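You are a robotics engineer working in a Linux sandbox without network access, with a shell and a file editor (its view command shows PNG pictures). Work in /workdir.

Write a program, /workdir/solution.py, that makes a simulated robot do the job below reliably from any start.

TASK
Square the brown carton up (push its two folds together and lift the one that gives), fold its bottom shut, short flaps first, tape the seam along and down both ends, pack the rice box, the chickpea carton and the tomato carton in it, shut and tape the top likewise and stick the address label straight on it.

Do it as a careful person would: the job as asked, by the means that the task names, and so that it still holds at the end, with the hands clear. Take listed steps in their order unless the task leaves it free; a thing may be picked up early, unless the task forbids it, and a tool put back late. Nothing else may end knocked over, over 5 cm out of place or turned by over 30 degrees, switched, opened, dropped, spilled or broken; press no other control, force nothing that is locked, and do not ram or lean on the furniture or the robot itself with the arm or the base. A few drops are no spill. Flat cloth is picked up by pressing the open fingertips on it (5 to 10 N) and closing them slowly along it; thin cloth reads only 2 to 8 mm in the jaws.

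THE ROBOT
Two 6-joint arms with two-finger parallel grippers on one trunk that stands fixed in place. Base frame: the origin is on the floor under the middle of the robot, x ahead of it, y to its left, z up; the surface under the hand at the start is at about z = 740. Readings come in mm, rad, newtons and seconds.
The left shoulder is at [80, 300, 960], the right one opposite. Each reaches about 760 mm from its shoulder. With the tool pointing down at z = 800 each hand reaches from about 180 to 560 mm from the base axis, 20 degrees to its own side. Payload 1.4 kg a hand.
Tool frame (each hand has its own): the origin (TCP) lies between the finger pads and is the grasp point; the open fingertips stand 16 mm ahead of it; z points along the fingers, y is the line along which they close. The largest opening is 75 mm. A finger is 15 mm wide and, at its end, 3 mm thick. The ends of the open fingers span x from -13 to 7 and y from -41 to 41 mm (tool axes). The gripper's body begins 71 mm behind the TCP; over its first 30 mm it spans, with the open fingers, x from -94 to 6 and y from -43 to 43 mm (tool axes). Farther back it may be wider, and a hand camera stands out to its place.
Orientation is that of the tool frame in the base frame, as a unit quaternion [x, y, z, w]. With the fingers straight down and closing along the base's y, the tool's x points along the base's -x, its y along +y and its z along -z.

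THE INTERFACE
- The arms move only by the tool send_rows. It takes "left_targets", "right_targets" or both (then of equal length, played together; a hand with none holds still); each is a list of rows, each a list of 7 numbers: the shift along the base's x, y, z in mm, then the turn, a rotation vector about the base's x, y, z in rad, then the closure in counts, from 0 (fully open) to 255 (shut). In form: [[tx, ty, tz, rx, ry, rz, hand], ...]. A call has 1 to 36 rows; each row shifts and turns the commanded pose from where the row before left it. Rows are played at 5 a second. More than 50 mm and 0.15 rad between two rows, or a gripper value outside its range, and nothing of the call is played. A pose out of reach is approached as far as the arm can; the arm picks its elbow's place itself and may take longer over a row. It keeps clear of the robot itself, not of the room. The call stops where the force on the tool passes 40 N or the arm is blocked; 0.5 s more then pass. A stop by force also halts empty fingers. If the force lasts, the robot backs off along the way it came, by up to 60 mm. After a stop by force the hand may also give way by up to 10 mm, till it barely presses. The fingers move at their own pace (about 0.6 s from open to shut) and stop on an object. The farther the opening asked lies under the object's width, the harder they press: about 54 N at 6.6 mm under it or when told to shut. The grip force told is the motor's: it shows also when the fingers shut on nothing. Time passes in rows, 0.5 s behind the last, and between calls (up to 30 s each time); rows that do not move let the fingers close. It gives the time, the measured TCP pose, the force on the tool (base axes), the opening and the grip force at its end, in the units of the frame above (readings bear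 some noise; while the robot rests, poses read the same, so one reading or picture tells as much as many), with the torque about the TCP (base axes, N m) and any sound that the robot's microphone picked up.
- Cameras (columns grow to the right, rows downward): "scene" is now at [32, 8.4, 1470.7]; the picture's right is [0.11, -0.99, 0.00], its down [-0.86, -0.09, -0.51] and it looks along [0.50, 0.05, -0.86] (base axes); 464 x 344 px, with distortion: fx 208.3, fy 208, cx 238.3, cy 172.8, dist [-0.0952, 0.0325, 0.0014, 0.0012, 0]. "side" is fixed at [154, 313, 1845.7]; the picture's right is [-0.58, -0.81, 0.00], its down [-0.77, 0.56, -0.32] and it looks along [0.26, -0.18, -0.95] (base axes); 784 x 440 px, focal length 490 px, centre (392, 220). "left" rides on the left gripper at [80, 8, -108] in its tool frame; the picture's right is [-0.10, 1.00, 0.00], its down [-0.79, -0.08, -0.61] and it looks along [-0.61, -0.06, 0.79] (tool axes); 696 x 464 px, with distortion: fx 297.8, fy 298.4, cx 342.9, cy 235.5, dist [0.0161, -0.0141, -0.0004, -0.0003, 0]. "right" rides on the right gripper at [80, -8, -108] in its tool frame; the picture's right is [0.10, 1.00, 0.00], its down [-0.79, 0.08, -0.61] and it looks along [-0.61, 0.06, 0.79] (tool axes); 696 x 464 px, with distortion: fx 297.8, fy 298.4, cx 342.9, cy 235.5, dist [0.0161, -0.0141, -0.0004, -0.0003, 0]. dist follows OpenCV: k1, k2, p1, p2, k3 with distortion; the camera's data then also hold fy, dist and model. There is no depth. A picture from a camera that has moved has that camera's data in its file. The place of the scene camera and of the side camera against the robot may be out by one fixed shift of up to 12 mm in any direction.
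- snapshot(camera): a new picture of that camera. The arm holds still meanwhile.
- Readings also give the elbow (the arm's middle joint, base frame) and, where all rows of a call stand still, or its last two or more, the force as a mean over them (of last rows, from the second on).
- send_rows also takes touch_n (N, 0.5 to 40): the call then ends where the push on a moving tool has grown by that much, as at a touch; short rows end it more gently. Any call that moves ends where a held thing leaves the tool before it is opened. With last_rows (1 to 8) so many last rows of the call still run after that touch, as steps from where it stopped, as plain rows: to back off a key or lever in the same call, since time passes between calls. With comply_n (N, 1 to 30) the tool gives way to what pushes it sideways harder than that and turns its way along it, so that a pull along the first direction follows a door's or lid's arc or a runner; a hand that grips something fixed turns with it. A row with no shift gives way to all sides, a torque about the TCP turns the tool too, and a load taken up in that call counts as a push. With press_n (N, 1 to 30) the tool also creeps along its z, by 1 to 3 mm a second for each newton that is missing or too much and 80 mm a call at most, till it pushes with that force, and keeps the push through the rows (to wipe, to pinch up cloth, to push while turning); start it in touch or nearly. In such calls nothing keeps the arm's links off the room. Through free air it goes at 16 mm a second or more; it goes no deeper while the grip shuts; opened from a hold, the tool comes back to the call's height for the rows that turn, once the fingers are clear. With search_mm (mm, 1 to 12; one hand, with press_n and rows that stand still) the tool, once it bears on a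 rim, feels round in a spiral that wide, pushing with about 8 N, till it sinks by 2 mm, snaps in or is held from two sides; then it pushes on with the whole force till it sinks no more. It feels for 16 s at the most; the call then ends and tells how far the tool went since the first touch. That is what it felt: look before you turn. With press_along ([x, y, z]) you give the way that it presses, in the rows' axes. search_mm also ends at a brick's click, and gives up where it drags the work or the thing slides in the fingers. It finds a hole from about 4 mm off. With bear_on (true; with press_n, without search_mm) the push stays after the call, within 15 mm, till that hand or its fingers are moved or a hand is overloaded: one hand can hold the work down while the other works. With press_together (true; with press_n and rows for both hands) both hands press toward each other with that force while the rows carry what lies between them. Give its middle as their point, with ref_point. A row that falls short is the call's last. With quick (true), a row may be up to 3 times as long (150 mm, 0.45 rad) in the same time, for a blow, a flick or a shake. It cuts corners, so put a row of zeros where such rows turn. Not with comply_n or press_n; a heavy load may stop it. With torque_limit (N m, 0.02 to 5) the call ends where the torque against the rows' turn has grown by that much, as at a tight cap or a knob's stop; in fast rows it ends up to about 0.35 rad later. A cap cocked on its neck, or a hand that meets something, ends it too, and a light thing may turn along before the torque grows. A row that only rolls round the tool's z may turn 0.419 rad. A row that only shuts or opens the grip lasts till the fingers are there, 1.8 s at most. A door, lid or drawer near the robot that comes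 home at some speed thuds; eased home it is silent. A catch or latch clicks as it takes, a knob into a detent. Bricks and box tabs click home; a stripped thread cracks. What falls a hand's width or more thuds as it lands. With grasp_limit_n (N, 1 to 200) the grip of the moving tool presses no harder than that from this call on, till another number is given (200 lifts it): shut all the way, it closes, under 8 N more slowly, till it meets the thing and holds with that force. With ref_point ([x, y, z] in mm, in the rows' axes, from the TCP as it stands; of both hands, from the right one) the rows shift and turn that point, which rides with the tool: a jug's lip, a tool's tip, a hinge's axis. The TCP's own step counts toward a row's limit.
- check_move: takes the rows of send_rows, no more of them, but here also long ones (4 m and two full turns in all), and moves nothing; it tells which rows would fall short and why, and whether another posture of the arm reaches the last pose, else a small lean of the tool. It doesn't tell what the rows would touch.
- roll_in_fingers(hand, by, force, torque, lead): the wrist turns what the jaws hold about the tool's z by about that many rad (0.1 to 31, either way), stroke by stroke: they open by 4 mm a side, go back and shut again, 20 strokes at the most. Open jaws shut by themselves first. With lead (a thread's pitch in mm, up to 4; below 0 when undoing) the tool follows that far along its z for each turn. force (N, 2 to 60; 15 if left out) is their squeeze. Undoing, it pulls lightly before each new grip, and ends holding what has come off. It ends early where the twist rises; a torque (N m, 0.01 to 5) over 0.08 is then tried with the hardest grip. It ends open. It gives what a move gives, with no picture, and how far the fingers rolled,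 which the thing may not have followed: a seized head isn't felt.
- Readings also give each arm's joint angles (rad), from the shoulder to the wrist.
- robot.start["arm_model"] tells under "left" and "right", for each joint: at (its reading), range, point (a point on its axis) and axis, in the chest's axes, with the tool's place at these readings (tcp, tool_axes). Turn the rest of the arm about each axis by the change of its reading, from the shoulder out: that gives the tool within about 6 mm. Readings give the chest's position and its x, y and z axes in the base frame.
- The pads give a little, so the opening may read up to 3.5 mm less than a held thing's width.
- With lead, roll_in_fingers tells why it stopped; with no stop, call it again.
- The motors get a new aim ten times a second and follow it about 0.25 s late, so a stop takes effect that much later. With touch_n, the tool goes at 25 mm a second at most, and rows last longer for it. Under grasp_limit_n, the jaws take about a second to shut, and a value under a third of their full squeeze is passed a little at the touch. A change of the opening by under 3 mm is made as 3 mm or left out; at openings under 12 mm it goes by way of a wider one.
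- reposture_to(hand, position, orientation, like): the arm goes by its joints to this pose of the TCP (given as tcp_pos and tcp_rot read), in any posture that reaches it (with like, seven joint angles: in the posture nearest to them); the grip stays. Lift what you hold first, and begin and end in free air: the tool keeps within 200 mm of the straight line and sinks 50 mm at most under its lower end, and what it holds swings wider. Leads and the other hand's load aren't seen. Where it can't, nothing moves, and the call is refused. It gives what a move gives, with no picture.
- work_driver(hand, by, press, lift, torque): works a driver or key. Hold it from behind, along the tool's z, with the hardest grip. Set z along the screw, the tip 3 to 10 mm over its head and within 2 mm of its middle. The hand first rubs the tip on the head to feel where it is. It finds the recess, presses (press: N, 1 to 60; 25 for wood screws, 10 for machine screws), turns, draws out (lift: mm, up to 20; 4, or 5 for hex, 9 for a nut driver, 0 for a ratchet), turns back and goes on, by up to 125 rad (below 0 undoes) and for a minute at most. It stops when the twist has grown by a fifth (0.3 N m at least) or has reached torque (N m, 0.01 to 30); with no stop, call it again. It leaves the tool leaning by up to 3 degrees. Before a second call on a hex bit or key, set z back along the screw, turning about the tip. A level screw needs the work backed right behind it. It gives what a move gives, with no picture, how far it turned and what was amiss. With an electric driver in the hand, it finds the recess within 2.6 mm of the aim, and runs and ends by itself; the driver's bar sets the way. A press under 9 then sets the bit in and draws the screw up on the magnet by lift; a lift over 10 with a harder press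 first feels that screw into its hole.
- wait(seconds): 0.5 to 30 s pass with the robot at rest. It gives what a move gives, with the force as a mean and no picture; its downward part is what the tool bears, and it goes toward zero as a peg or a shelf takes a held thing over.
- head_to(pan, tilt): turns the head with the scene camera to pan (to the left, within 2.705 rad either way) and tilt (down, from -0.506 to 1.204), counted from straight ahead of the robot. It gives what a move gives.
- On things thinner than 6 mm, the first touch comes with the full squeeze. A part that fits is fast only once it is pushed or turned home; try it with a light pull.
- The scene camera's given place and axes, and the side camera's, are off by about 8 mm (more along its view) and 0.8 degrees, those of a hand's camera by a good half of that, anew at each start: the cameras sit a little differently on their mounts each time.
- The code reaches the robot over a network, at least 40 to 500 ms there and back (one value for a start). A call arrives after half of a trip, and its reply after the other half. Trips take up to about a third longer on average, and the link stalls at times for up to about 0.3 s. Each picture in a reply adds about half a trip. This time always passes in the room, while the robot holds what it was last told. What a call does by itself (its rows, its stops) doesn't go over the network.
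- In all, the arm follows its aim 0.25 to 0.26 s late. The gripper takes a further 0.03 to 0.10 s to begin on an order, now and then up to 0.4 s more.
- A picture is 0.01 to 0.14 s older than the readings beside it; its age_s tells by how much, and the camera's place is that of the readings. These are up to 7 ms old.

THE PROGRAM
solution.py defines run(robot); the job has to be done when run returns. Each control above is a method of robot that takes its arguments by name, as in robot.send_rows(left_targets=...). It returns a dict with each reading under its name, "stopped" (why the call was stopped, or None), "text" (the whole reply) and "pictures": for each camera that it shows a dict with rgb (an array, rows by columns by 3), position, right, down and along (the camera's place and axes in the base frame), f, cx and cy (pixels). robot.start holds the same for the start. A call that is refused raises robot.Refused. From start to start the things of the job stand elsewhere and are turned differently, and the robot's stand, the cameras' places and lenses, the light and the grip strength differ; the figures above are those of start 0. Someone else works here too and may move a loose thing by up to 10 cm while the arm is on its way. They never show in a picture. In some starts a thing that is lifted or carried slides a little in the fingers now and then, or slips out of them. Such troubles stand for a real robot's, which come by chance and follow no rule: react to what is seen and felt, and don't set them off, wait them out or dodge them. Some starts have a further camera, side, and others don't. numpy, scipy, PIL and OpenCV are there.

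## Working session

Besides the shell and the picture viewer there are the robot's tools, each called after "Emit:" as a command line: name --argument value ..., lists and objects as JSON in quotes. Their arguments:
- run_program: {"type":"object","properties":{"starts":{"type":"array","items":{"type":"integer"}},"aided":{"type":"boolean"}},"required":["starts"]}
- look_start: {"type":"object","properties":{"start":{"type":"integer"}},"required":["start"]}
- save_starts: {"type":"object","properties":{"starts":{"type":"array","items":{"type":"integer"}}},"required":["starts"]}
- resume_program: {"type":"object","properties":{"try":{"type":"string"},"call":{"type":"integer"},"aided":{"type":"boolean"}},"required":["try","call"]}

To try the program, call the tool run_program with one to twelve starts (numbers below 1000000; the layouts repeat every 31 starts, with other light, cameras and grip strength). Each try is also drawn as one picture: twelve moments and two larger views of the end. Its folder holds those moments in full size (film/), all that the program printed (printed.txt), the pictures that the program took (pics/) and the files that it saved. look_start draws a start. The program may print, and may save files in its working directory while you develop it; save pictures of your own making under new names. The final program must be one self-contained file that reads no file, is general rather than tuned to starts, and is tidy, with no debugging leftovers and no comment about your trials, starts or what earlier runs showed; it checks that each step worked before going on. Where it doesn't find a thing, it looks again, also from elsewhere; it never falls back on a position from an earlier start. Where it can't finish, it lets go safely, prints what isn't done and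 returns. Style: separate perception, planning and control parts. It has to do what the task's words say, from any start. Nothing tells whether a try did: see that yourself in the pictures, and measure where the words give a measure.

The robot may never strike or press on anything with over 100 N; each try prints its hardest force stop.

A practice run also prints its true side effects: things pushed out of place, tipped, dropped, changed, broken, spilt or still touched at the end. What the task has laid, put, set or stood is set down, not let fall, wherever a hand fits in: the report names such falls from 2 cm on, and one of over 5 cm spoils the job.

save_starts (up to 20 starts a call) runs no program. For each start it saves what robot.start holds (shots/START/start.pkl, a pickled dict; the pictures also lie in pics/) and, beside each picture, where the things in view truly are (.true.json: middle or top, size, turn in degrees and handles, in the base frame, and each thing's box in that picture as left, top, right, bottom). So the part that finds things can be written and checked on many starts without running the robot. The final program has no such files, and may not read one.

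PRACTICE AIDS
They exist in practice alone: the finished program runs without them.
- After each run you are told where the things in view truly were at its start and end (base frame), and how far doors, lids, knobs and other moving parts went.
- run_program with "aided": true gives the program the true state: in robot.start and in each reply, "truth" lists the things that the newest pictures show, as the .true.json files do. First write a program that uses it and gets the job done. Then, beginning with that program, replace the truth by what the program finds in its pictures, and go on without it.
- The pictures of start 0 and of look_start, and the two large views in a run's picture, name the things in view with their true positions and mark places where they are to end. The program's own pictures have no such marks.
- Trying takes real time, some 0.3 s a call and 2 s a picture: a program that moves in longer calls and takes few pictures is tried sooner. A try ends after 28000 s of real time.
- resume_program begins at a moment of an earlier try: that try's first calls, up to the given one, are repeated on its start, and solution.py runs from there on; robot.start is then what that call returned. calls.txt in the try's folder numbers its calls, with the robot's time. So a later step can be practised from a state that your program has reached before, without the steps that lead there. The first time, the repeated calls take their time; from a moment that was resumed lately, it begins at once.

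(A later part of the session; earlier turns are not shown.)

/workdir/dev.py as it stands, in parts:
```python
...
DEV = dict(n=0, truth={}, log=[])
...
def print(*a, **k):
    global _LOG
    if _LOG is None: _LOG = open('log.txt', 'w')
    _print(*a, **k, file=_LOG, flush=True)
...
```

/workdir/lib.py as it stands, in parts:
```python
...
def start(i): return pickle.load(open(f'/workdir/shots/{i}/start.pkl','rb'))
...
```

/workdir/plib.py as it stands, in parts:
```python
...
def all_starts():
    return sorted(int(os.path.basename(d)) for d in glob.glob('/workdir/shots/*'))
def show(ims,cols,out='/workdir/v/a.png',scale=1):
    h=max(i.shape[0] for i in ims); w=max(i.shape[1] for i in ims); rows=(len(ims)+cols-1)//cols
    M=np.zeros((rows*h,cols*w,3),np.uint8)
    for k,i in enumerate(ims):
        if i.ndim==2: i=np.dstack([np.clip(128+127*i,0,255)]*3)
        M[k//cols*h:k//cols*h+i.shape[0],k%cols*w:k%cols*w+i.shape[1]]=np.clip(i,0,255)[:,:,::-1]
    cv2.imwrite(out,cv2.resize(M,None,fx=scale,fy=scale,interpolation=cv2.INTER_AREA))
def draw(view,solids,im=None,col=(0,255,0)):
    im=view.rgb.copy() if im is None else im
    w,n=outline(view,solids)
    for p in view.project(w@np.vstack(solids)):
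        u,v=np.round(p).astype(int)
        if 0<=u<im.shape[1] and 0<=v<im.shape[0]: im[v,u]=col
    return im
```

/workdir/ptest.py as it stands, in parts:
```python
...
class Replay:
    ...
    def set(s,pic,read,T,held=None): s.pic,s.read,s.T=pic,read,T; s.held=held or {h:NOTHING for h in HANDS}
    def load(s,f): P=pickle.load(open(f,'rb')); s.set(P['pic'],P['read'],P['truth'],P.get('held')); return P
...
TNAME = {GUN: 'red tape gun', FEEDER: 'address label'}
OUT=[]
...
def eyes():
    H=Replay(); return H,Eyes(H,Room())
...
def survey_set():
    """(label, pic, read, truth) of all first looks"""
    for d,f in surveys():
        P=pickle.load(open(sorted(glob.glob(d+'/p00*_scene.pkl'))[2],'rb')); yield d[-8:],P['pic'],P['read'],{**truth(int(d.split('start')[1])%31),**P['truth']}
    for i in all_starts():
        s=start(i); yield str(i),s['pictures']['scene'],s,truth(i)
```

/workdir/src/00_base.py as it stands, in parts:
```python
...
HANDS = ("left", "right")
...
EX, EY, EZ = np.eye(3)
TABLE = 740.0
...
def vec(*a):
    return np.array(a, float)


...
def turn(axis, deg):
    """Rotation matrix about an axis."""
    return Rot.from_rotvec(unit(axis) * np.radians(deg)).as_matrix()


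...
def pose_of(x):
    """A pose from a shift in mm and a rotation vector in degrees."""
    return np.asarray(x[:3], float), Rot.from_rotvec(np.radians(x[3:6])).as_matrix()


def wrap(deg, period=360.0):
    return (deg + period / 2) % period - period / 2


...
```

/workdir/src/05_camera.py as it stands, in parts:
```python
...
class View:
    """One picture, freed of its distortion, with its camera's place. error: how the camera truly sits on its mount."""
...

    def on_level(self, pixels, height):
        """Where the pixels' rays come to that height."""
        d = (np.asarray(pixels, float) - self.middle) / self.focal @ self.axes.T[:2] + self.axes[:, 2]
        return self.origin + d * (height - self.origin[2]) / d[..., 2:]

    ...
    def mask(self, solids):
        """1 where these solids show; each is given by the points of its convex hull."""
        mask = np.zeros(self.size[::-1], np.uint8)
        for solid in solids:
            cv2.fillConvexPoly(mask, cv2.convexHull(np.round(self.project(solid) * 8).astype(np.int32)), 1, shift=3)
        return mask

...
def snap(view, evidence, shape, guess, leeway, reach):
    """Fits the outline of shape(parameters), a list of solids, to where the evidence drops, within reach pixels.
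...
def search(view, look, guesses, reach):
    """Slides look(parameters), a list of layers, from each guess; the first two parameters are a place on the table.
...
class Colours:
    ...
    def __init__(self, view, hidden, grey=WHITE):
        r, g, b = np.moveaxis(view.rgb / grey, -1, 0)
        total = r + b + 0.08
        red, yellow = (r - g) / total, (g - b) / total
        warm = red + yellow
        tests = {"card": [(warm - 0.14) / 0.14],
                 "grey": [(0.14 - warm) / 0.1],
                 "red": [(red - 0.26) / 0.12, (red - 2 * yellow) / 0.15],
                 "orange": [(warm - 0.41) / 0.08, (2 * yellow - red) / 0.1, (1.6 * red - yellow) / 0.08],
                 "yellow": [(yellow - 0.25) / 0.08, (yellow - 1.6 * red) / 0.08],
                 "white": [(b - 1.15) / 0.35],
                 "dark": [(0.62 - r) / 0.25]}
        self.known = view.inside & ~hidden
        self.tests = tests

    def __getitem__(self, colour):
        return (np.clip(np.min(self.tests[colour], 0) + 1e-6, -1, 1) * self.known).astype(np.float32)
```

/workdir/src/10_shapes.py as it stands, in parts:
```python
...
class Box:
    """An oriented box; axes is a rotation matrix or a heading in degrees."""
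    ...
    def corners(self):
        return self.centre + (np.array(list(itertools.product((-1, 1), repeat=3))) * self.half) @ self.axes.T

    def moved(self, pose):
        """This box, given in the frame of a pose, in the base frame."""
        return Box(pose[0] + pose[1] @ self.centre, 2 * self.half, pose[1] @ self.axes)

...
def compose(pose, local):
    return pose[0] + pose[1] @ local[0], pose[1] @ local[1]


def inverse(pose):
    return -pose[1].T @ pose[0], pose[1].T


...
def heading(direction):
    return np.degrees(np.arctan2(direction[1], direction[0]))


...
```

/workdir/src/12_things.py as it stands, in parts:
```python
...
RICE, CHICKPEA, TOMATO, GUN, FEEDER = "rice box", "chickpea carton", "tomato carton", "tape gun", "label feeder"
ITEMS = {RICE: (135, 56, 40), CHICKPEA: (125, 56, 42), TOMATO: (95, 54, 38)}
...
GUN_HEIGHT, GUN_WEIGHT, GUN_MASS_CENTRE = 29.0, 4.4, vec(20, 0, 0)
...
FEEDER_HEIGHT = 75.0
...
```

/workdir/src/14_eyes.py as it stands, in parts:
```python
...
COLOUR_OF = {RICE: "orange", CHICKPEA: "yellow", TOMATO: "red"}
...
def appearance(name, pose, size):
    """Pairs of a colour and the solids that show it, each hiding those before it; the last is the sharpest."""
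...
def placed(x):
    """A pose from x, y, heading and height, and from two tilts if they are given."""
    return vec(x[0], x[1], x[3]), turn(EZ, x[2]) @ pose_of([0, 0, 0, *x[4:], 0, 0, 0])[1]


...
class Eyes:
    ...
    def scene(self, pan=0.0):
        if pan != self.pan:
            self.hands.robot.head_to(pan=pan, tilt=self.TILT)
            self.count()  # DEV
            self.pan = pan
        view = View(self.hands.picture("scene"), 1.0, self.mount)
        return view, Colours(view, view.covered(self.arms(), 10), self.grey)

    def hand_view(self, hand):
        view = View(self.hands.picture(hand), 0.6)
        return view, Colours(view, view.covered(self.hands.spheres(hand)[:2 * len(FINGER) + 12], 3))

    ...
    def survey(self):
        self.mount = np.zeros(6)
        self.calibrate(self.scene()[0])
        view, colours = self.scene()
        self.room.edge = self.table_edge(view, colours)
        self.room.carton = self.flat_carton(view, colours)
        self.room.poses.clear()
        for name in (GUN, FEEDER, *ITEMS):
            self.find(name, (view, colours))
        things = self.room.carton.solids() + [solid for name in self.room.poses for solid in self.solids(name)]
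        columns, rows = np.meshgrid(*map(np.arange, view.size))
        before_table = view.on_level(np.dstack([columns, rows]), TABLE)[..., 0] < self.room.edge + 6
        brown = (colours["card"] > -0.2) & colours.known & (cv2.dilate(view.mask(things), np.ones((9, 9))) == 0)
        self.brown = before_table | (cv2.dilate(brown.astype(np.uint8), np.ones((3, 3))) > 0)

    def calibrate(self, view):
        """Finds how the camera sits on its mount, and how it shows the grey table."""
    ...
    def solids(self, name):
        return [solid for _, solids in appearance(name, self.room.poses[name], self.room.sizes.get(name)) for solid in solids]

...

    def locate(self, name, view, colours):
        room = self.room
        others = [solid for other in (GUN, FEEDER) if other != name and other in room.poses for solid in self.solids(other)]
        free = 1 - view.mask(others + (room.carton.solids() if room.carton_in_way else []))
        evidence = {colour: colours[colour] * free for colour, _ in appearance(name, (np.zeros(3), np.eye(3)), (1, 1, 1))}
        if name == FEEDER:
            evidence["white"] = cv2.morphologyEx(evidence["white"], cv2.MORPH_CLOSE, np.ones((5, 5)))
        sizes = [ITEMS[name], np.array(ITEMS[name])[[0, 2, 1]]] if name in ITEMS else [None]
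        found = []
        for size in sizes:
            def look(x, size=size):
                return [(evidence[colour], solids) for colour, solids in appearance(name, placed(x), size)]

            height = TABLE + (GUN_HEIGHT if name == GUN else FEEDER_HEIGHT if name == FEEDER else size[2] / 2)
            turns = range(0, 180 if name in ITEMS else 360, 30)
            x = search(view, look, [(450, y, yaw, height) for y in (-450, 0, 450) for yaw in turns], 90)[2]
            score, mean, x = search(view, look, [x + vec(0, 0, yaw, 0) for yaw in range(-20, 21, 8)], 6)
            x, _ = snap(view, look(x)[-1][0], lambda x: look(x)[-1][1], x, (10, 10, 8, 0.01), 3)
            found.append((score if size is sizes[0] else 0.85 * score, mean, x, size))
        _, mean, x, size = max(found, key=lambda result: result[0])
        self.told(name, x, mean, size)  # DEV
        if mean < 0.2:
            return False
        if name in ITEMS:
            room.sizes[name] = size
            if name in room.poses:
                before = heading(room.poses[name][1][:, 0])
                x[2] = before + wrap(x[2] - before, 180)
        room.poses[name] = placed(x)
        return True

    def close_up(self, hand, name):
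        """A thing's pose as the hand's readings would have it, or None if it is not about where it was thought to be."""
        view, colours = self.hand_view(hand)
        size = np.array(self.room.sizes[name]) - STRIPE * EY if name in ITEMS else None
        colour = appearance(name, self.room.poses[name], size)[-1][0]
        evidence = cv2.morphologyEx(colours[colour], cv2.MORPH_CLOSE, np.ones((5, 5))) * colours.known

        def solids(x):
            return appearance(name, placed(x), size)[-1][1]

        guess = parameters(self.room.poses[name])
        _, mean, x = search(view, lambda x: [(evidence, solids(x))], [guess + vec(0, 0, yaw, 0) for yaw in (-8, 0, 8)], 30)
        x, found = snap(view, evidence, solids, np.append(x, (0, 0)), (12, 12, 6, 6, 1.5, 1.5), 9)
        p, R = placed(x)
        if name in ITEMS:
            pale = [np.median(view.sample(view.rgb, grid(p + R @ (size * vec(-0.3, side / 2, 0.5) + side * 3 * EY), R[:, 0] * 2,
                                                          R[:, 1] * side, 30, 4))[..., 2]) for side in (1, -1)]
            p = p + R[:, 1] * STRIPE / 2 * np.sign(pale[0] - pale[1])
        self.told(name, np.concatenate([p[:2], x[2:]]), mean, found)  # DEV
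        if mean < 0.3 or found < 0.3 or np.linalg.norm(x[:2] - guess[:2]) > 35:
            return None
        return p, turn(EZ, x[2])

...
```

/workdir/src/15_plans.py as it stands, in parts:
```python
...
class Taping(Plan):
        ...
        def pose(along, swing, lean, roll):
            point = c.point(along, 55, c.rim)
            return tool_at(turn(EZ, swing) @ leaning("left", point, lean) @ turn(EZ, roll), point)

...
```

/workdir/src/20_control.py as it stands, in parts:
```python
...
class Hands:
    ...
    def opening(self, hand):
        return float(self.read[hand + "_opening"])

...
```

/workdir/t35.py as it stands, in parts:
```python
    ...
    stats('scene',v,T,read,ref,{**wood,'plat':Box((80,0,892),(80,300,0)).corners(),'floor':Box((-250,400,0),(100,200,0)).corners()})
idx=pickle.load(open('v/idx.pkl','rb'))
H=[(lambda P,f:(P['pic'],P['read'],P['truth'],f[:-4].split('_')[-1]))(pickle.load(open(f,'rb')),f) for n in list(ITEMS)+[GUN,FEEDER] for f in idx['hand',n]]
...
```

```bash
cd /workdir && python3 - <<'E'
import re
p='src/05_camera.py'; s=open(p).read()
s=s.replace('''"orange": [(warm - 0.41) / 0.08, (2 * yellow - red) / 0.1, (1.6 * red - yellow) / 0.08],''','''"orange": [(warm - 0.4 + 0.5 * np.maximum(r - 1.25, 0)) / 0.08, (2 * yellow - red) / 0.1, (1.6 * red - yellow) / 0.08],''')
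s=s.replace('''    def on_level(self, pixels, height):''','''    def pixels(self):
        return np.dstack(np.meshgrid(*map(np.arange, self.size)))

    def on_level(self, pixels, height):''')
s=s.replace('''    def __getitem__(self, colour):
        return (np.clip(np.min(self.tests[colour], 0) + 1e-6, -1, 1) * self.known).astype(np.float32)
''','''    def __getitem__(self, colour):
        return (np.clip(np.min(self.tests[colour], 0) + 1e-6, -1, 1) * self.known).astype(np.float32)

    def solid(self, colour, gaps):
        """The same with print of up to so many pixels filled in."""
        return cv2.morphologyEx(self[colour], cv2.MORPH_CLOSE, np.ones((gaps, gaps))) * self.known
''')
open(p,'w').write(s)
p='src/14_eyes.py'; s=open(p).read()
a=s.index('    def locate(self'); b=s.index('    def close_up(self')
s=s[:a]+'''    def locate(self, name, view, colours):
        room, size = self.room, self.room.sizes.get(name)
        height = TABLE + (GUN_HEIGHT if name == GUN else FEEDER_HEIGHT if name == FEEDER else size[2] / 2)
        others = [solid for other in (GUN, FEEDER) if other != name and other in room.poses for solid in self.solids(other)]
        free = (view.mask(others + (room.carton.solids() if room.carton_in_way else [])) == 0) \\
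            & (np.abs(view.on_level(view.pixels(), height)[..., 0] - room.edge - 250) < 310)
        evidence = {colour: colours.solid(colour, 1 if colour == "dark" else 4) * free for colour in ("dark", "white", *COLOUR_OF.values())}

        def look(x):
            return [(evidence[colour], solids) for colour, solids in appearance(name, placed(x), size)]

        turns = range(0, 180 if name in ITEMS else 360, 30)
        x = search(view, look, [(450, y, yaw, height) for y in (-450, 0, 450) for yaw in turns], 90)[2]
        _, mean, x = search(view, look, [x + vec(0, 0, yaw, 0) for yaw in range(-20, 21, 4)], 6)
        x, _ = snap(view, look(x)[-1][0], lambda x: look(x)[-1][1], x, (10, 10, 4, 0.01), 3)
        self.told(name, x, mean, size)  # DEV
        if mean < 0.15:
            return False
        if name in ITEMS and name in room.poses:
            before = heading(room.poses[name][1][:, 0])
            x[2] = before + wrap(x[2] - before, 180)
        room.poses[name] = placed(x)
        return True

'''+s[b:]
s=s.replace('''        columns, rows = np.meshgrid(*map(np.arange, view.size))
        before_table = view.on_level(np.dstack([columns, rows]), TABLE)[..., 0] < self.room.edge + 6
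''','''        before_table = view.on_level(view.pixels(), TABLE)[..., 0] < self.room.edge + 6
''')
s=s.replace('''cv2.morphologyEx(colours[colour], cv2.MORPH_CLOSE, np.ones((5, 5))) * colours.known''','colours.solid(colour, 5)')
open(p,'w').write(s)
E
cat > t37.py <<'E'
from ptest import *
import time,builtins
p=builtins.print
for lab,pic,read,T in survey_set():
    if len(sys.argv)>1 and not lab.startswith(('s','_')): break
    H,E=eyes(); H.set(pic,read,T); OUT.clear(); builtins.print=lambda *a:None
    E.find=lambda n,s: E.locate(n,*s)
    try: E.survey()
    except Failure as e: p(lab,e); continue
    p('%8s'%lab,*['%s %s %.2f'%(o[0][:2],'-' if o[1] is None else '%3d %3d %3d'%tuple(np.round(o[1][:3])),o[3]) for o in OUT],sep=' | ')
E
python3 t37.py
```

```text
start100 | ta  -5   2   1 0.54 | la  -3  -7  -1 0.38 | ri   4  -1 -11 0.45 | ch  -1   2  11 0.27 | to  -1   0   8 0.38
start102 | ta  -4   4   0 0.48 | la  -8  -7   0 0.34 | ri   2  -4 -10 0.34 | ch -27 -1167  85 0.00 | to  -1   1  -9 0.46
start106 | ta -10   5   0 0.47 | la -12  -8  -2 0.41 | ri  -5  -4  -5 0.44 | ch  -7  -9  10 0.27 | to  -7   5   4 0.44
start109 | ta  -4   2   0 0.50 | la  -3  -7  -1 0.45 | ri 269 -1108   8 0.52 | ch   2  -6   8 0.33 | to  -3   2   8 0.45
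start111 | ta -11   8   1 0.46 | la  -7  -9  -1 0.32 | ri  -8  -5  -8 0.35 | ch -276 -819  22 0.00 | to -11   1 -12 0.41
_start93 | ta  -6   3   1 0.50 | la  -9  -8  -1 0.52 | ri   4  -8   0 0.61 | ch  -3 -10   8 0.33 | to  -5   2  10 0.43
_start95 | ta  -5   3   1 0.53 | la  -6 -10  -1 0.48 | ri   1  -3   0 0.57 | ch  -1  -6   9 0.33 | to  -2   3   0 0.51
_start98 | ta  -4   3   1 0.60 | la  -5  -5  -1 0.40 | ri  -2  -2  -3 0.28 | ch   2  -4   5 0.26 | to  -6  -4  -9 0.51
       0 | ta 317 -649  97 0.31 | la  20  -6 -91 0.43 | ri 224 -1365   6 0.46 | ch  -1   1   2 0.12 | to -18 119 -85 0.01
       1 | ta 298 -620 137 0.38 | la   0  -7  -1 0.55 | ri 247 -1157  44 0.49 | ch   0  -5 -10 0.28 | to  35 482 -88 0.00
       2 | ta -40 824 -108 0.24 | la  74 -895 -129 0.65 | ri  36   0 -42 0.25 | ch   1  -8  10 0.33 | to 278 296 -29 0.00
       3 | ta 383 -535  92 0.05 | la  -6  -6  -2 0.39 | ri  -4  -3  -4 0.40 | ch   2  -7   1 0.16 | to -134 424  59 0.00
       4 | ta   3 -27 -12 0.12 | la  -5  -5   0 0.30 | ri  -4   1   2 0.66 | ch   3  -1  10 0.23 | to -34  93 -81 0.19
       5 | ta - 0.15 | la  -5  -4   0 0.47 | ri   3   1   1 0.62 | ch   1  -4   5 0.45 | to -70 396  21 0.00
6 the flat carton is not to be seen
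       7 | ta   4  -4  -3 0.42 | la  69 -998 -150 0.59 | ri  -1  -4  -8 0.38 | ch  -1  18   0 0.56 | to 172 126   3 0.01
       8 | ta 344 -590  98 0.10 | la -98 -960 141 0.28 | ri  -3   2   8 0.40 | ch  -5 -13  11 0.04 | to -20  94 -82 0.06
       9 | ta -113 759 148 0.26 | la -18  -5  -5 0.46 | ri  43   9  83 0.14 | ch  -4  -4  -5 0.22 | to -334 714  17 0.00
      10 | ta   4  -8  -2 0.26 | la -40 -1031 145 0.27 | ri  68  -6 -81 0.04 | ch   0 -16  -4 0.41 | to -91  29  63 0.00
      11 | ta   5 -18  -5 0.15 | la   1  -2   0 0.36 | ri   5  -2  -7 0.43 | ch -289 311  -7 0.00 | to  18 116 -87 0.22
      12 | ta  -1   3   4 0.68 | la  21 -1001 -113 0.51 | ri 325 -1249  46 0.25 | ch  -1 -10   5 0.28 | to -71  30  -3 0.00
      13 | ta 326 -637 -151 0.25 | la  -4  -3  -1 0.30 | ri   1   0  -1 0.46 | ch  -6  -6   9 0.18 | to  27 175  71 0.14
      14 | ta - 0.10 | la -39 -957 141 0.24 | ri   3   2   5 0.23 | ch   4  -2   5 0.49 | to -192  49  47 0.00
      15 | ta -105 655 152 0.14 | la -41 -922 -175 0.32 | ri   6   4  -1 0.41 | ch   5  -6   1 0.46 | to -305 925  65 0.00
      16 | ta 371 -440 -132 0.17 | la 135 627 164 0.52 | ri   6  -2   2 0.52 | ch  17  18 -31 0.38 | to 142 549 -90 0.00
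      17 | ta  -2   2   4 0.57 | la  46 -15 -172 0.33 | ri 313 -1353  65 0.36 | ch   1  -4  14 0.24 | to -286 547 -88 0.00
      18 | ta   3  -1   2 0.64 | la  -3  -1   0 0.44 | ri  -4   2  -3 0.59 | ch  -3   3   8 0.42 | to 111 129  14 0.01
      19 | ta   1   3   3 0.43 | la  10 -1034 -158 0.58 | ri  -3   0  -7 0.52 | ch  -1  13   1 0.73 | to -239 401 -51 0.00
      20 | ta 309 -519 -173 0.23 | la -16 -15   1 0.30 | ri 337 -1386  41 0.36 | ch  -1 -12  15 0.48 | to 230 890  50 0.00
      21 | ta   4  -5  -2 0.30 | la   4   5   0 0.31 | ri   4  10  10 0.13 | ch   1  20  15 0.25 | to 336 812  58 0.00
      22 | ta 382 -552 120 0.25 | la -12  -4  -2 0.37 | ri  -8  -4   8 0.35 | ch  -8   6  14 0.27 | to -74 174 -86 0.03
      23 | ta - 0.20 | la -218 -1052 -137 0.21 | ri  -3   2 -16 0.12 | ch   2 -13  -2 0.36 | to 114 -140  39 0.00
      24 | ta -89 798 -157 0.27 | la -23 -973 -127 0.46 | ri 318 -1231 -70 0.41 | ch   4   8  10 0.57 | to  13 131  29 0.01
      25 | ta -29 808 168 0.14 | la  99 -988 -133 0.65 | ri   0   1  -1 0.61 | ch   6  -2   3 0.28 | to -16  99 -74 0.28
      26 | ta   2  -4   1 0.38 | la  -3  -4  -1 0.40 | ri   5   4   1 0.43 | ch  -4  -6 -11 0.40 | to 139 440  62 0.00
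      27 | ta 410 816  99 0.00 | la  -9  -6   1 0.50 | ri  -1   0   2 0.68 | ch  -2  -2  -9 0.31 | to  29 100 -83 0.00
      28 | ta - 0.14 | la   0   9   2 0.49 | ri 166 -1157   5 0.29 | ch   1  35   0 0.65 | to -204  51 -38 0.00
      29 | ta 181 200  18 0.00 | la -165 -969 167 0.07 | ri   1   8   2 0.61 | ch   1   2   7 0.25 | to -279 718 -87 0.00
      30 | ta  69  13 -169 0.42 | la   0  -2   0 0.43 | ri   1  -4   1 0.38 | ch   1  -5  11 0.29 | to  64 171  41 0.36
```

```bash
cd /workdir && cat > t40.py <<'E'
from ptest import *
import builtins
p=builtins.print; builtins.print=lambda *a:None
ims=[]
for lab,pic,read,T in survey_set():
    if lab not in sys.argv[1:]: continue
    H,E=eyes(); H.set(pic,read,T); E.calibrate(E.scene()[0]); v,c=E.scene()
    e=np.dstack([c[k] for k in ('red','orange','yellow')])*127+128
    b=v.rgb.copy(); b[~c.known]*=0.5
    for n in ITEMS:
        if n in T: e=draw(v,[Box(T[n]['centre'],T[n]['size'],T[n]['yaw']).corners()],e,(255,255,255))
    ims+=[b[70:240,60:450],e[70:240,60:450]]
show(ims,2,scale=2)
E
python3 t40.py start102 start109 start111 19
```

```text
(no output)
```

View /workdir/v/a.png

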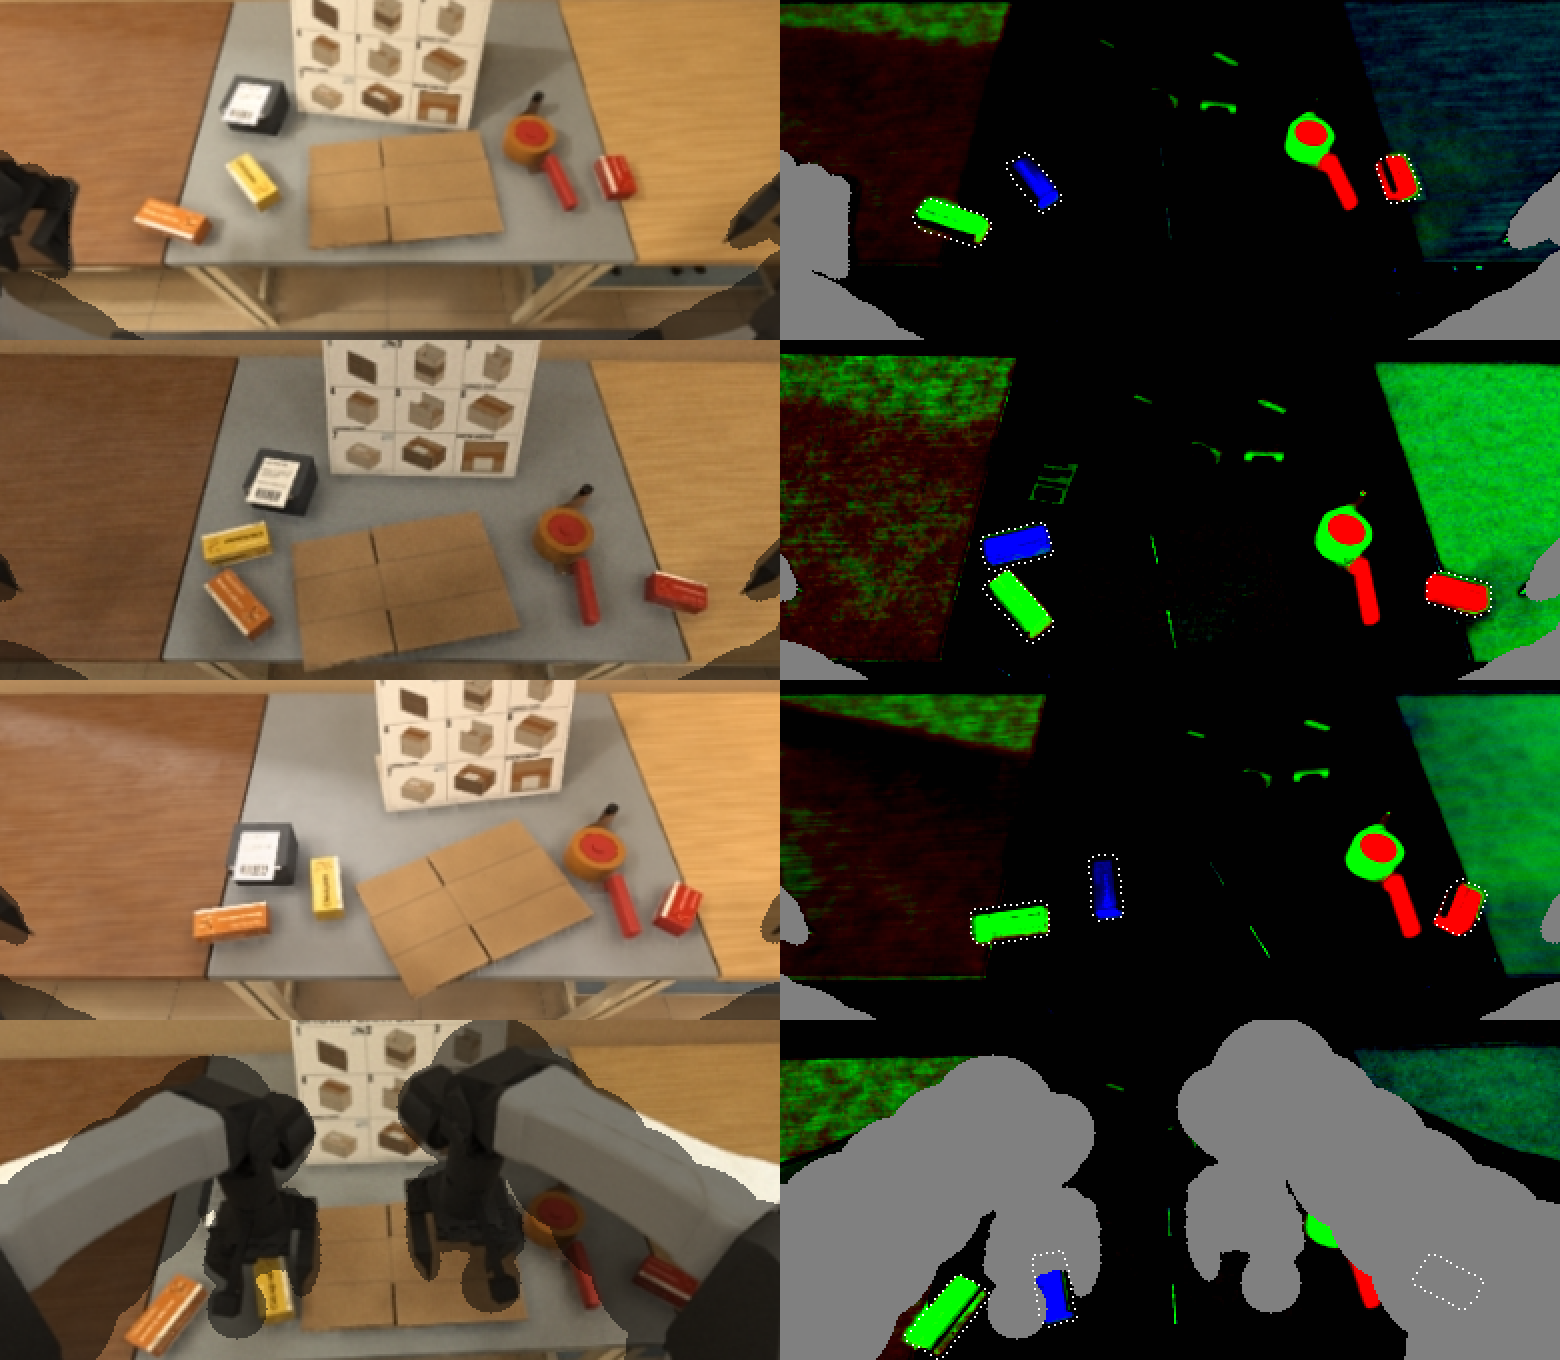

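```bash
cd /workdir && python3 - <<'E'
p='src/05_camera.py'; s=open(p).read()
s=s.replace('''"yellow": [(yellow - 0.25) / 0.08, (yellow - 1.6 * red) / 0.08],''','''"yellow": [(yellow - 0.13) / 0.08, (yellow - 1.8 * red - 0.03) / 0.08],''')
s=s.replace('''(1.6 * red - yellow) / 0.08],''','''(1.5 * red - yellow) / 0.08],''')
s=s.replace('''        """The same with print of up to so many pixels filled in."""
        return cv2.morphologyEx(self[colour], cv2.MORPH_CLOSE, np.ones((gaps, gaps))) * self.known
''','''        """The same with print of up to so many pixels filled in, and white next to the colour counted with it."""
        kernel = np.ones((gaps, gaps))
        wider = cv2.dilate(self[colour], kernel)
        return np.maximum(cv2.erode(wider, kernel), np.minimum(cv2.dilate(wider, kernel), self["white"])) * self.known
''')
open(p,'w').write(s)
p='src/14_eyes.py'; s=open(p).read()
s=s.replace('''colours.solid(colour, 1 if colour == "dark" else 4) * free''','''colours.solid(colour, 1 if colour == "dark" else 3) * free''')
s=s.replace('''            return [(evidence[colour], solids) for colour, solids in appearance(name, placed(x), size)]

        turns''','''            layers = [(evidence[colour], solids) for colour, solids in appearance(name, placed(x), size)]
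            if name in ITEMS:
                return [(-layers[0][0], [Box((0, 0, 0), size + vec(44, 44, 0)).moved(placed(x)).corners()])] + layers
            return layers

        turns''')
open(p,'w').write(s)
E
python3 t37.py | cut -c1-150 | awk 'NR<=8 || NR%3==0'
```

```text
start100 | ta   0   5   1 0.56 | la   2  -3  -1 0.37 | ri   9   3   0 0.78 | ch   2   1   1 0.68 | to   2   3   3 0.71
start102 | ta   2   7   1 0.49 | la  -1  -1   0 0.34 | ri   6   1  -6 0.73 | ch   7   4   3 0.75 | to   5   4   4 0.69
start106 | ta  -5   8   0 0.49 | la  -6  -3 -10 0.32 | ri   4   3   2 0.72 | ch   4   1   2 0.78 | to  -1   7   3 0.80
start109 | ta   1   5   0 0.51 | la   2  -2   0 0.46 | ri   7   2   0 0.79 | ch   5  -1  -3 0.71 | to   3   4   1 0.77
start111 | ta  -6  11   2 0.48 | la  -2  -4  -1 0.31 | ri   2   0   3 0.71 | ch   0   0   0 0.78 | to  -2   7   2 0.73
_start93 | ta  -1   7   1 0.51 | la  -4  -3  -1 0.51 | ri   4   0  -3 0.81 | ch   1  -1   0 0.70 | to   1   4  -8 0.75
_start95 | ta  -1   6   1 0.53 | la  -2  -5   0 0.48 | ri   4   2   1 0.76 | ch   1   0   1 0.74 | to   1   6   0 0.83
_start98 | ta   0   5   1 0.61 | la  -1  -1  -1 0.39 | ri   1   2  -2 0.69 | ch   2  -1   0 0.82 | to  -3  -2  -8 0.80
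       0 | ta 316 -700  97 0.21 | la  25  -1 -91 0.42 | ri -93 -1241  33 0.32 | ch   4  -1  -2 0.65 | to -124 384  -9 0.76
       3 | ta 399 -467 -122 0.03 | la  -1   0  -2 0.40 | ri   3   3   1 0.72 | ch   6   6   1 0.74 | to -207 -267  -7 0.39
6 the flat carton is not to be seen
       9 | ta -114 760 148 0.32 | la -14   0  -5 0.49 | ri -50 -647  27 0.45 | ch -145 -488  66 0.51 | to -163 313  87 0.78
      12 | ta   3   5   3 0.65 | la  28 -1001 -113 0.51 | ri -54  12  89 0.56 | ch   0  -9  -1 0.74 | to  19 326   7 0.80
      15 | ta -105 674 176 0.15 | la -11 -903 -107 0.36 | ri   9   9  -2 0.79 | ch   4  -1  -2 0.83 | to -216 349  83 0.75
      18 | ta   6   3   1 0.60 | la   2   2   0 0.44 | ri   4   6   2 0.81 | ch   1   4   0 0.76 | to -89 225 -59 0.71
      21 | ta   8  -3  -2 0.31 | la  11  11  -3 0.32 | ri  11  13   4 0.56 | ch   7  15   1 0.79 | to   1 341 -10 0.82
      24 | ta -97 806 -107 0.30 | la -19 -972 -127 0.47 | ri -115 -534 -42 0.44 | ch   7   6   2 0.70 | to -108 372  27 0.81
      27 | ta 419 823  99 0.00 | la  -3  -2   1 0.50 | ri   3   5  -1 0.72 | ch   0   0  -1 0.74 | to -50 377  27 0.80
      30 | ta  74  14 -169 0.42 | la   5   1   0 0.42 | ri   7  -1   2 0.73 | ch   5   1   1 0.63 | to  15 182  38 0.51
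```

```bash
cd /workdir && python3 - <<'E'
p='src/14_eyes.py'; s=open(p).read()
s=s.replace("if mean < 0.15:","if mean < {GUN: 0.33, FEEDER: 0.2}.get(name, 0.58):")
open(p,'w').write(s)
import pickle
I=pickle.load(open('v/idx.pkl','rb'))
for k,v in I.items(): print(k,len(v),v[0][-40:])
E
cat > t41.py <<'E'
from ptest import *
I=pickle.load(open('v/idx.pkl','rb')); ims=[]; rng=np.random.default_rng(0)
names=[n for n in (RICE,CHICKPEA,TOMATO,GUN,FEEDER) if n[:2] in sys.argv[1:]]
for name in names:
    for f in I.get(('hand',name),[]):
        H,E=eyes(); P=H.load(f); t=H.T.get(TNAME.get(name,name)); hand=f.split('_')[-1][:-4]
        if not t: continue
        E.room.poses[name]=np.array(t['centre'])+rng.normal(size=3)*(6,6,0),turn(EZ,t['yaw']+rng.normal()*4); OUT.clear()
        r=E.close_up(hand,name); o=OUT[-1]
        print(f[14:17],f[-25:-4],name[:4],'h %d'%(H.pose(hand)[0][2]-t['centre'][2]),o[1],o[2][4:],'%.2f %.2f'%o[3:5],'' if r else 'NONE')
        v,c=E.hand_view(hand); im=v.rgb.copy(); im[~c.known]*=0.5
        x=o[2]; ims.append(draw(v,appearance(name,placed(x),ITEMS.get(name))[-1][1],im)[::-1,::-1])
show(ims[::max(1,len(ims)//12)][:12],4)
E
python3 t41.py ri ch to
```

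```text
('scene', 'survey') 24 workdir/runs/056_start100/p004_scene.pkl
('hand', 'chickpea carton') 10 /workdir/runs/056_start100/p010_left.pkl
('scene', 'chickpea carton') 5 workdir/runs/056_start100/p022_scene.pkl
('hand', 'tape gun') 38 workdir/runs/056_start100/p024_right.pkl
('scene', 'tape gun') 34 workdir/runs/056_start100/p036_scene.pkl
('scene', 'carton') 110 workdir/runs/056_start100/p037_scene.pkl
('scene', None) 13 workdir/runs/056_start100/p124_scene.pkl
('hand', 'roller') 5 /workdir/runs/056_start100/p129_left.pkl
('hand', None) 16 /workdir/runs/056_start100/p134_left.pkl
('scene', 'roller') 10 workdir/runs/056_start100/p141_scene.pkl
('hand', 'rice box') 4 /workdir/runs/056_start111/p024_left.pkl
('scene', 'rice box') 2 workdir/runs/056_start111/p036_scene.pkl
('hand', 'packed') 3 /workdir/runs/056_start111/p211_left.pkl
('scene', 'tomato carton') 4 workdir/runs/056_start111/p229_scene.pkl
('hand', 'tomato carton') 8 workdir/runs/056_start111/p231_right.pkl
('scene', 'label feeder') 1 workdir/runs/056_start111/p322_scene.pkl
('hand', 'label feeder') 2 /workdir/runs/056_start111/p324_left.pkl
('hand', 'carton') 1 /workdir/runs/056_start111/p335_left.pkl
('scene', 'peek') 10 workdir/runs/057_start109/p091_scene.pkl
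056 56_start111/p024_left rice h 89 [-3.1  0.8 -0.  14.4] [-0.1 -1.3] 0.64 0.66 
056 56_start111/p026_left rice h 57 [ 2.2  4.6  0.8 -5.5] [-0.2  2.9] 0.67 0.75 
056 56_start111/p197_left rice h 89 [ -4.7 -21.   -0.7  13.6] [-0.4 -2.6] 0.90 0.95 
056 56_start111/p199_left rice h 59 [ -5.2 -20.5  -0.4   8.9] [-0.3 -3.7] 0.84 0.93 
056 56_start100/p010_left chic h 91 [  8.3 -10.6   2.1   1.8] [-0.6 -0.5] 0.93 0.94 
056 56_start100/p012_left chic h 57 [ 0.6 -3.3  2.3  6.2] [-0.9  3.7] 0.86 0.68 
056 56_start109/p010_left chic h 89 [ 14.1 -34.1  -2.3  10.4] [-0.1 -1.5] 0.41 0.44 NONE
056 56_start109/p012_left chic h 59 [ 14.4 -39.   -1.6  10.1] [-0.1 -3.2] 0.12 0.46 NONE
056 56_start111/p010_left chic h 89 [-8.4 -8.6 -0.8  9.1] [-0.3 -1.3] 0.54 0.88 
056 56_start111/p012_left chic h 57 [-8.3 -7.8 -0.4  6. ] [-0.6 -1.4] 0.26 0.61 NONE
056 56_start111/p214_left chic h 93 [-16.4   4.1  -0.1  11.3] [-0.3 -1.7] 0.90 0.97 
056 56_start111/p216_left chic h 60 [-11.8  -5.3  -0.1   6.4] [-0.4 -1.8] 0.66 0.80 
056 056_start98/p010_left chic h 90 [16.8  2.7  2.4 11. ] [-1.   0.8] 0.56 0.70 
056 056_start98/p012_left chic h 56 [17.5  2.5  2.4  4.2] [-1.1 -3.3] 0.35 0.56 
056 6_start111/p231_right toma h 87 [-6.6  7.3  0.2 21.7] [-0.5 -0. ] 0.94 0.73 
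056 6_start111/p233_right toma h 58 [-6.2  5.7  0.1 17.3] [-0.5 -0.1] 0.96 0.74 
056 56_start93/p010_right toma h 86 [ 4.  -7.9 -3.5  3.6] [-0.9 -0.7] 0.98 0.94 
056 56_start93/p012_right toma h 55 [ 3.4 -7.3 -3.5  4. ] [-0.9 -1. ] 0.98 0.92 
056 56_start93/p019_right toma h 87 [ 4.4 -7.6 -3.6  3.7] [-0.7 -0.8] 0.97 0.94 
056 56_start93/p021_right toma h 56 [ 4.2 -6.4 -3.9  5.3] [-0.8 -1.7] 0.99 0.71 
056 56_start95/p010_right toma h 86 [ 4.1 -1.4  0.2 12.2] [ 0.  -0.5] 0.80 0.75 
056 56_start95/p012_right toma h 58 [ 4.2 -0.1  0.3  8.1] [-0.  -0.8] 0.82 0.74 
```

View /workdir/v/a.png

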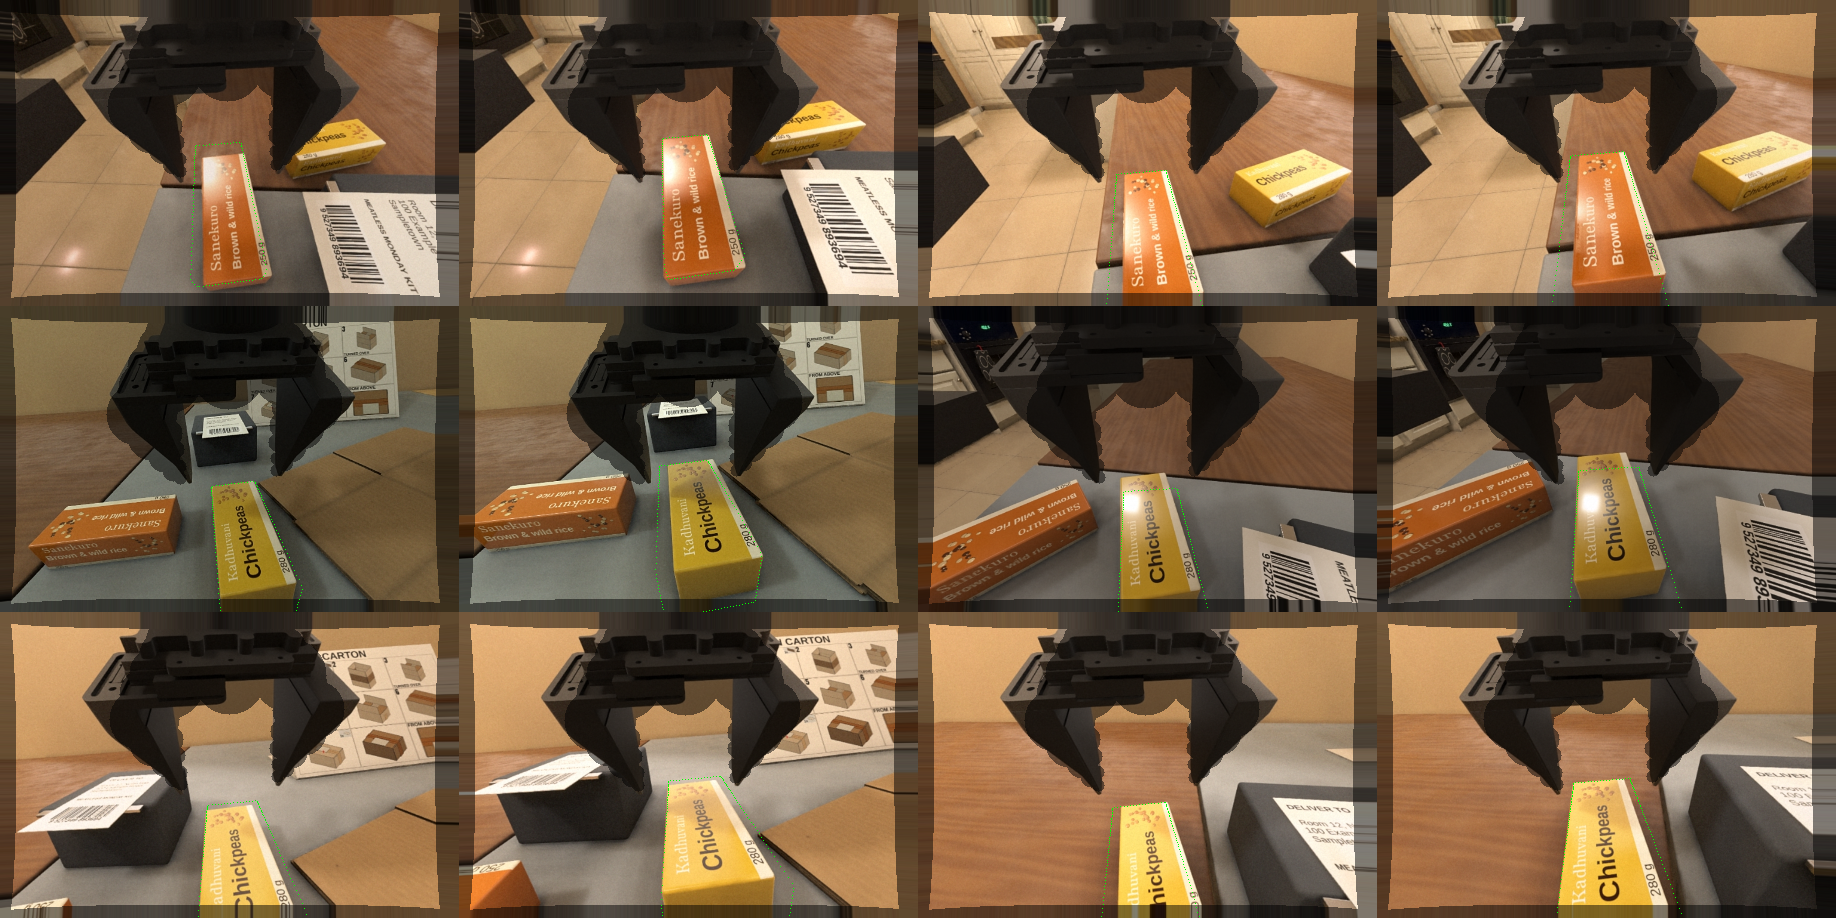

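```bash
cd /workdir && cat > t42.py <<'E'
from ptest import *
ims=[]
WEDGE=np.array([(6,0,16),(-3,0,16),(6,3,16),(-3,3,16),(6,0,-15),(-30,0,-15),(6,14,-15),(-26,11,-15)],float)
for i,hand in ((0,'left'),(3,'right'),(6,'left'),(15,'right'),(19,'left'),(24,'left')):
    s=start(i); H,E=eyes(); H.set(s['pictures'][hand],s,{}); v=View(H.pic,1.5)
    p,R=H.pose(hand); sol=[(WEDGE+EY*37.5)*vec(1,k,1)@R.T+p for k in (1,-1)]
    im=draw(v,sol,np.clip(v.rgb*1.6,0,255)); ims.append(im[240:480,350:800][::-1,::-1])
show(ims,3,scale=1.3)
E
python3 t42.py
```

```text
(no output)
```

View /workdir/v/a.png

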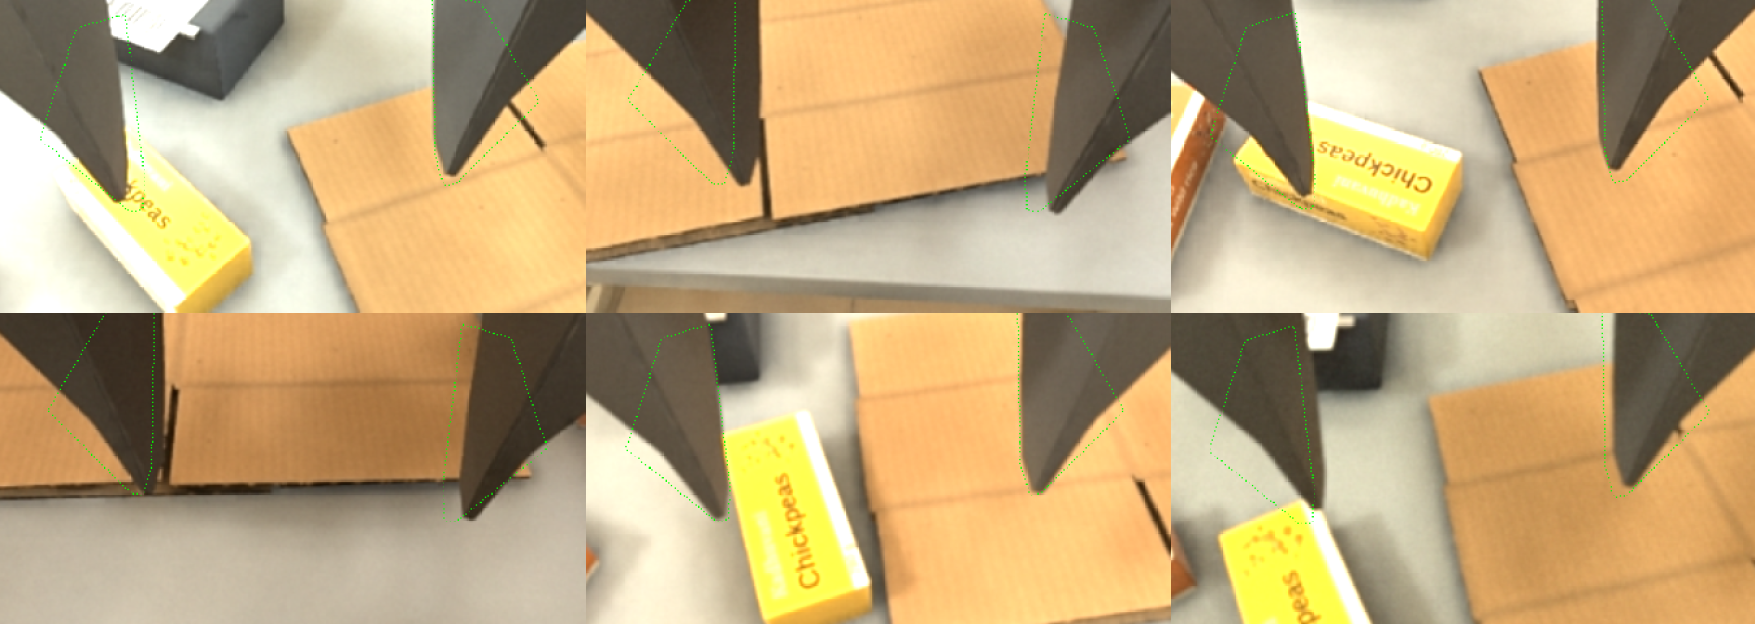

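```bash
cd /workdir && cat > t42.py <<'E'
from ptest import *
np.set_printoptions(precision=2)
def wedge(w): return np.array([(w[0],0,16),(w[1],0,16),(w[0],w[2],16),(w[3],0,-10),(w[4],w[5],-10),(6,0,-10)],float)
w=vec(3,-2,2,-26,6,9.5)
data=[]
for i in all_starts():
    s=start(i)
    for hand in HANDS:
        H,E=eyes(); H.set(s['pictures'][hand],s,{}); v=View(H.pic,0.6); data.append((v,H.pose(hand),(-1.2*np.log(v.rgb.sum(2)+20)).astype(np.float32),H.opening(hand)))
def shape(v,pose,o,w,e):
    p,R=compose(compose(compose(v.told,inverse(pose_of(e))),inverse(v.told)),pose)
    return [(wedge(w)+EY*o/2)*vec(1,k,1)@R.T+p for k in (1,-1)]
for it in range(4):
    X=[];F=[]
    for v,pose,ev,o in data:
        e,f=snap(v,ev,lambda e:shape(v,pose,o,w,e),np.zeros(6),(4,4,5,.45,.45,.45),14)
        x,f2=snap(v,ev,lambda x:shape(v,pose,o,x[6:],x[:6]),np.append(e,w),(4,4,5,.45,.45,.45,2,2,1,3,.01,2),3); X.append(x); F.append(f)
    X=np.array(X); good=np.array(F)>0.35; w=np.median(X[good,6:],0)
    print(w,'mean',X[good,:6].mean(0),'sd',X[good,:6].std(0),'found',np.percentile(F,(0,10,50,90)))
print(X[good,:6][::2].mean(0),X[good,:6][1::2].mean(0))
ims=[]
for k in np.argsort(F)[[0,1,2,5,20,50]]:
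    v,pose,ev,o=data[k]; ims.append(draw(v,shape(v,pose,o,w,X[k,:6]),np.clip(v.rgb*1.6,0,255))[96:192,140:320][::-1,::-1]); print(F[k],X[k,:6])
show(ims,3,scale=3)
E
python3 t42.py
```

```text
[  5.4   -2.73   2.57 -26.02   6.     7.67] mean [ 0.6  -0.59 -0.1  -0.08  0.02  0.01] sd [2.66 2.41 4.97 0.07 0.09 0.1 ] found [0.28 0.34 0.41 0.46]
[  6.06  -3.4    2.7  -25.98   6.     7.51] mean [ 0.68 -0.85  0.12 -0.02  0.03  0.02] sd [2.66 2.51 4.77 0.08 0.09 0.13] found [0.37 0.43 0.54 0.6 ]
[  6.32  -3.9    2.71 -25.9    6.     7.57] mean [ 0.68 -0.99  0.23  0.02  0.03  0.02] sd [2.66 2.51 4.77 0.08 0.09 0.14] found [0.37 0.44 0.54 0.62]
[  6.47  -4.27   2.68 -25.81   6.     7.62] mean [ 0.68 -1.09  0.32  0.03  0.03  0.02] sd [2.66 2.51 4.78 0.08 0.09 0.13] found [0.37 0.44 0.54 0.62]
[ 1.28 -0.9   0.34  0.03  0.03 -0.03] [ 0.09 -1.29  0.29  0.04  0.03  0.07]
0.3704393203944376 [-0.62  1.32 -3.   -0.04 -0.03 -0.14]
0.391593271891276 [-1.61  1.78  0.84 -0.04 -0.02  0.11]
0.39822750091552733 [-0.06 -4.72 -7.25  0.14 -0.01 -0.05]
0.43952163696289065 [ 3.51  0.98  2.19 -0.02  0.09 -0.07]
0.5229403177897135 [-1.38  0.62  6.63 -0.   -0.02  0.07]
0.5770214183910473 [ 5.64  2.05 -1.89 -0.06  0.26  0.3 ]
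```

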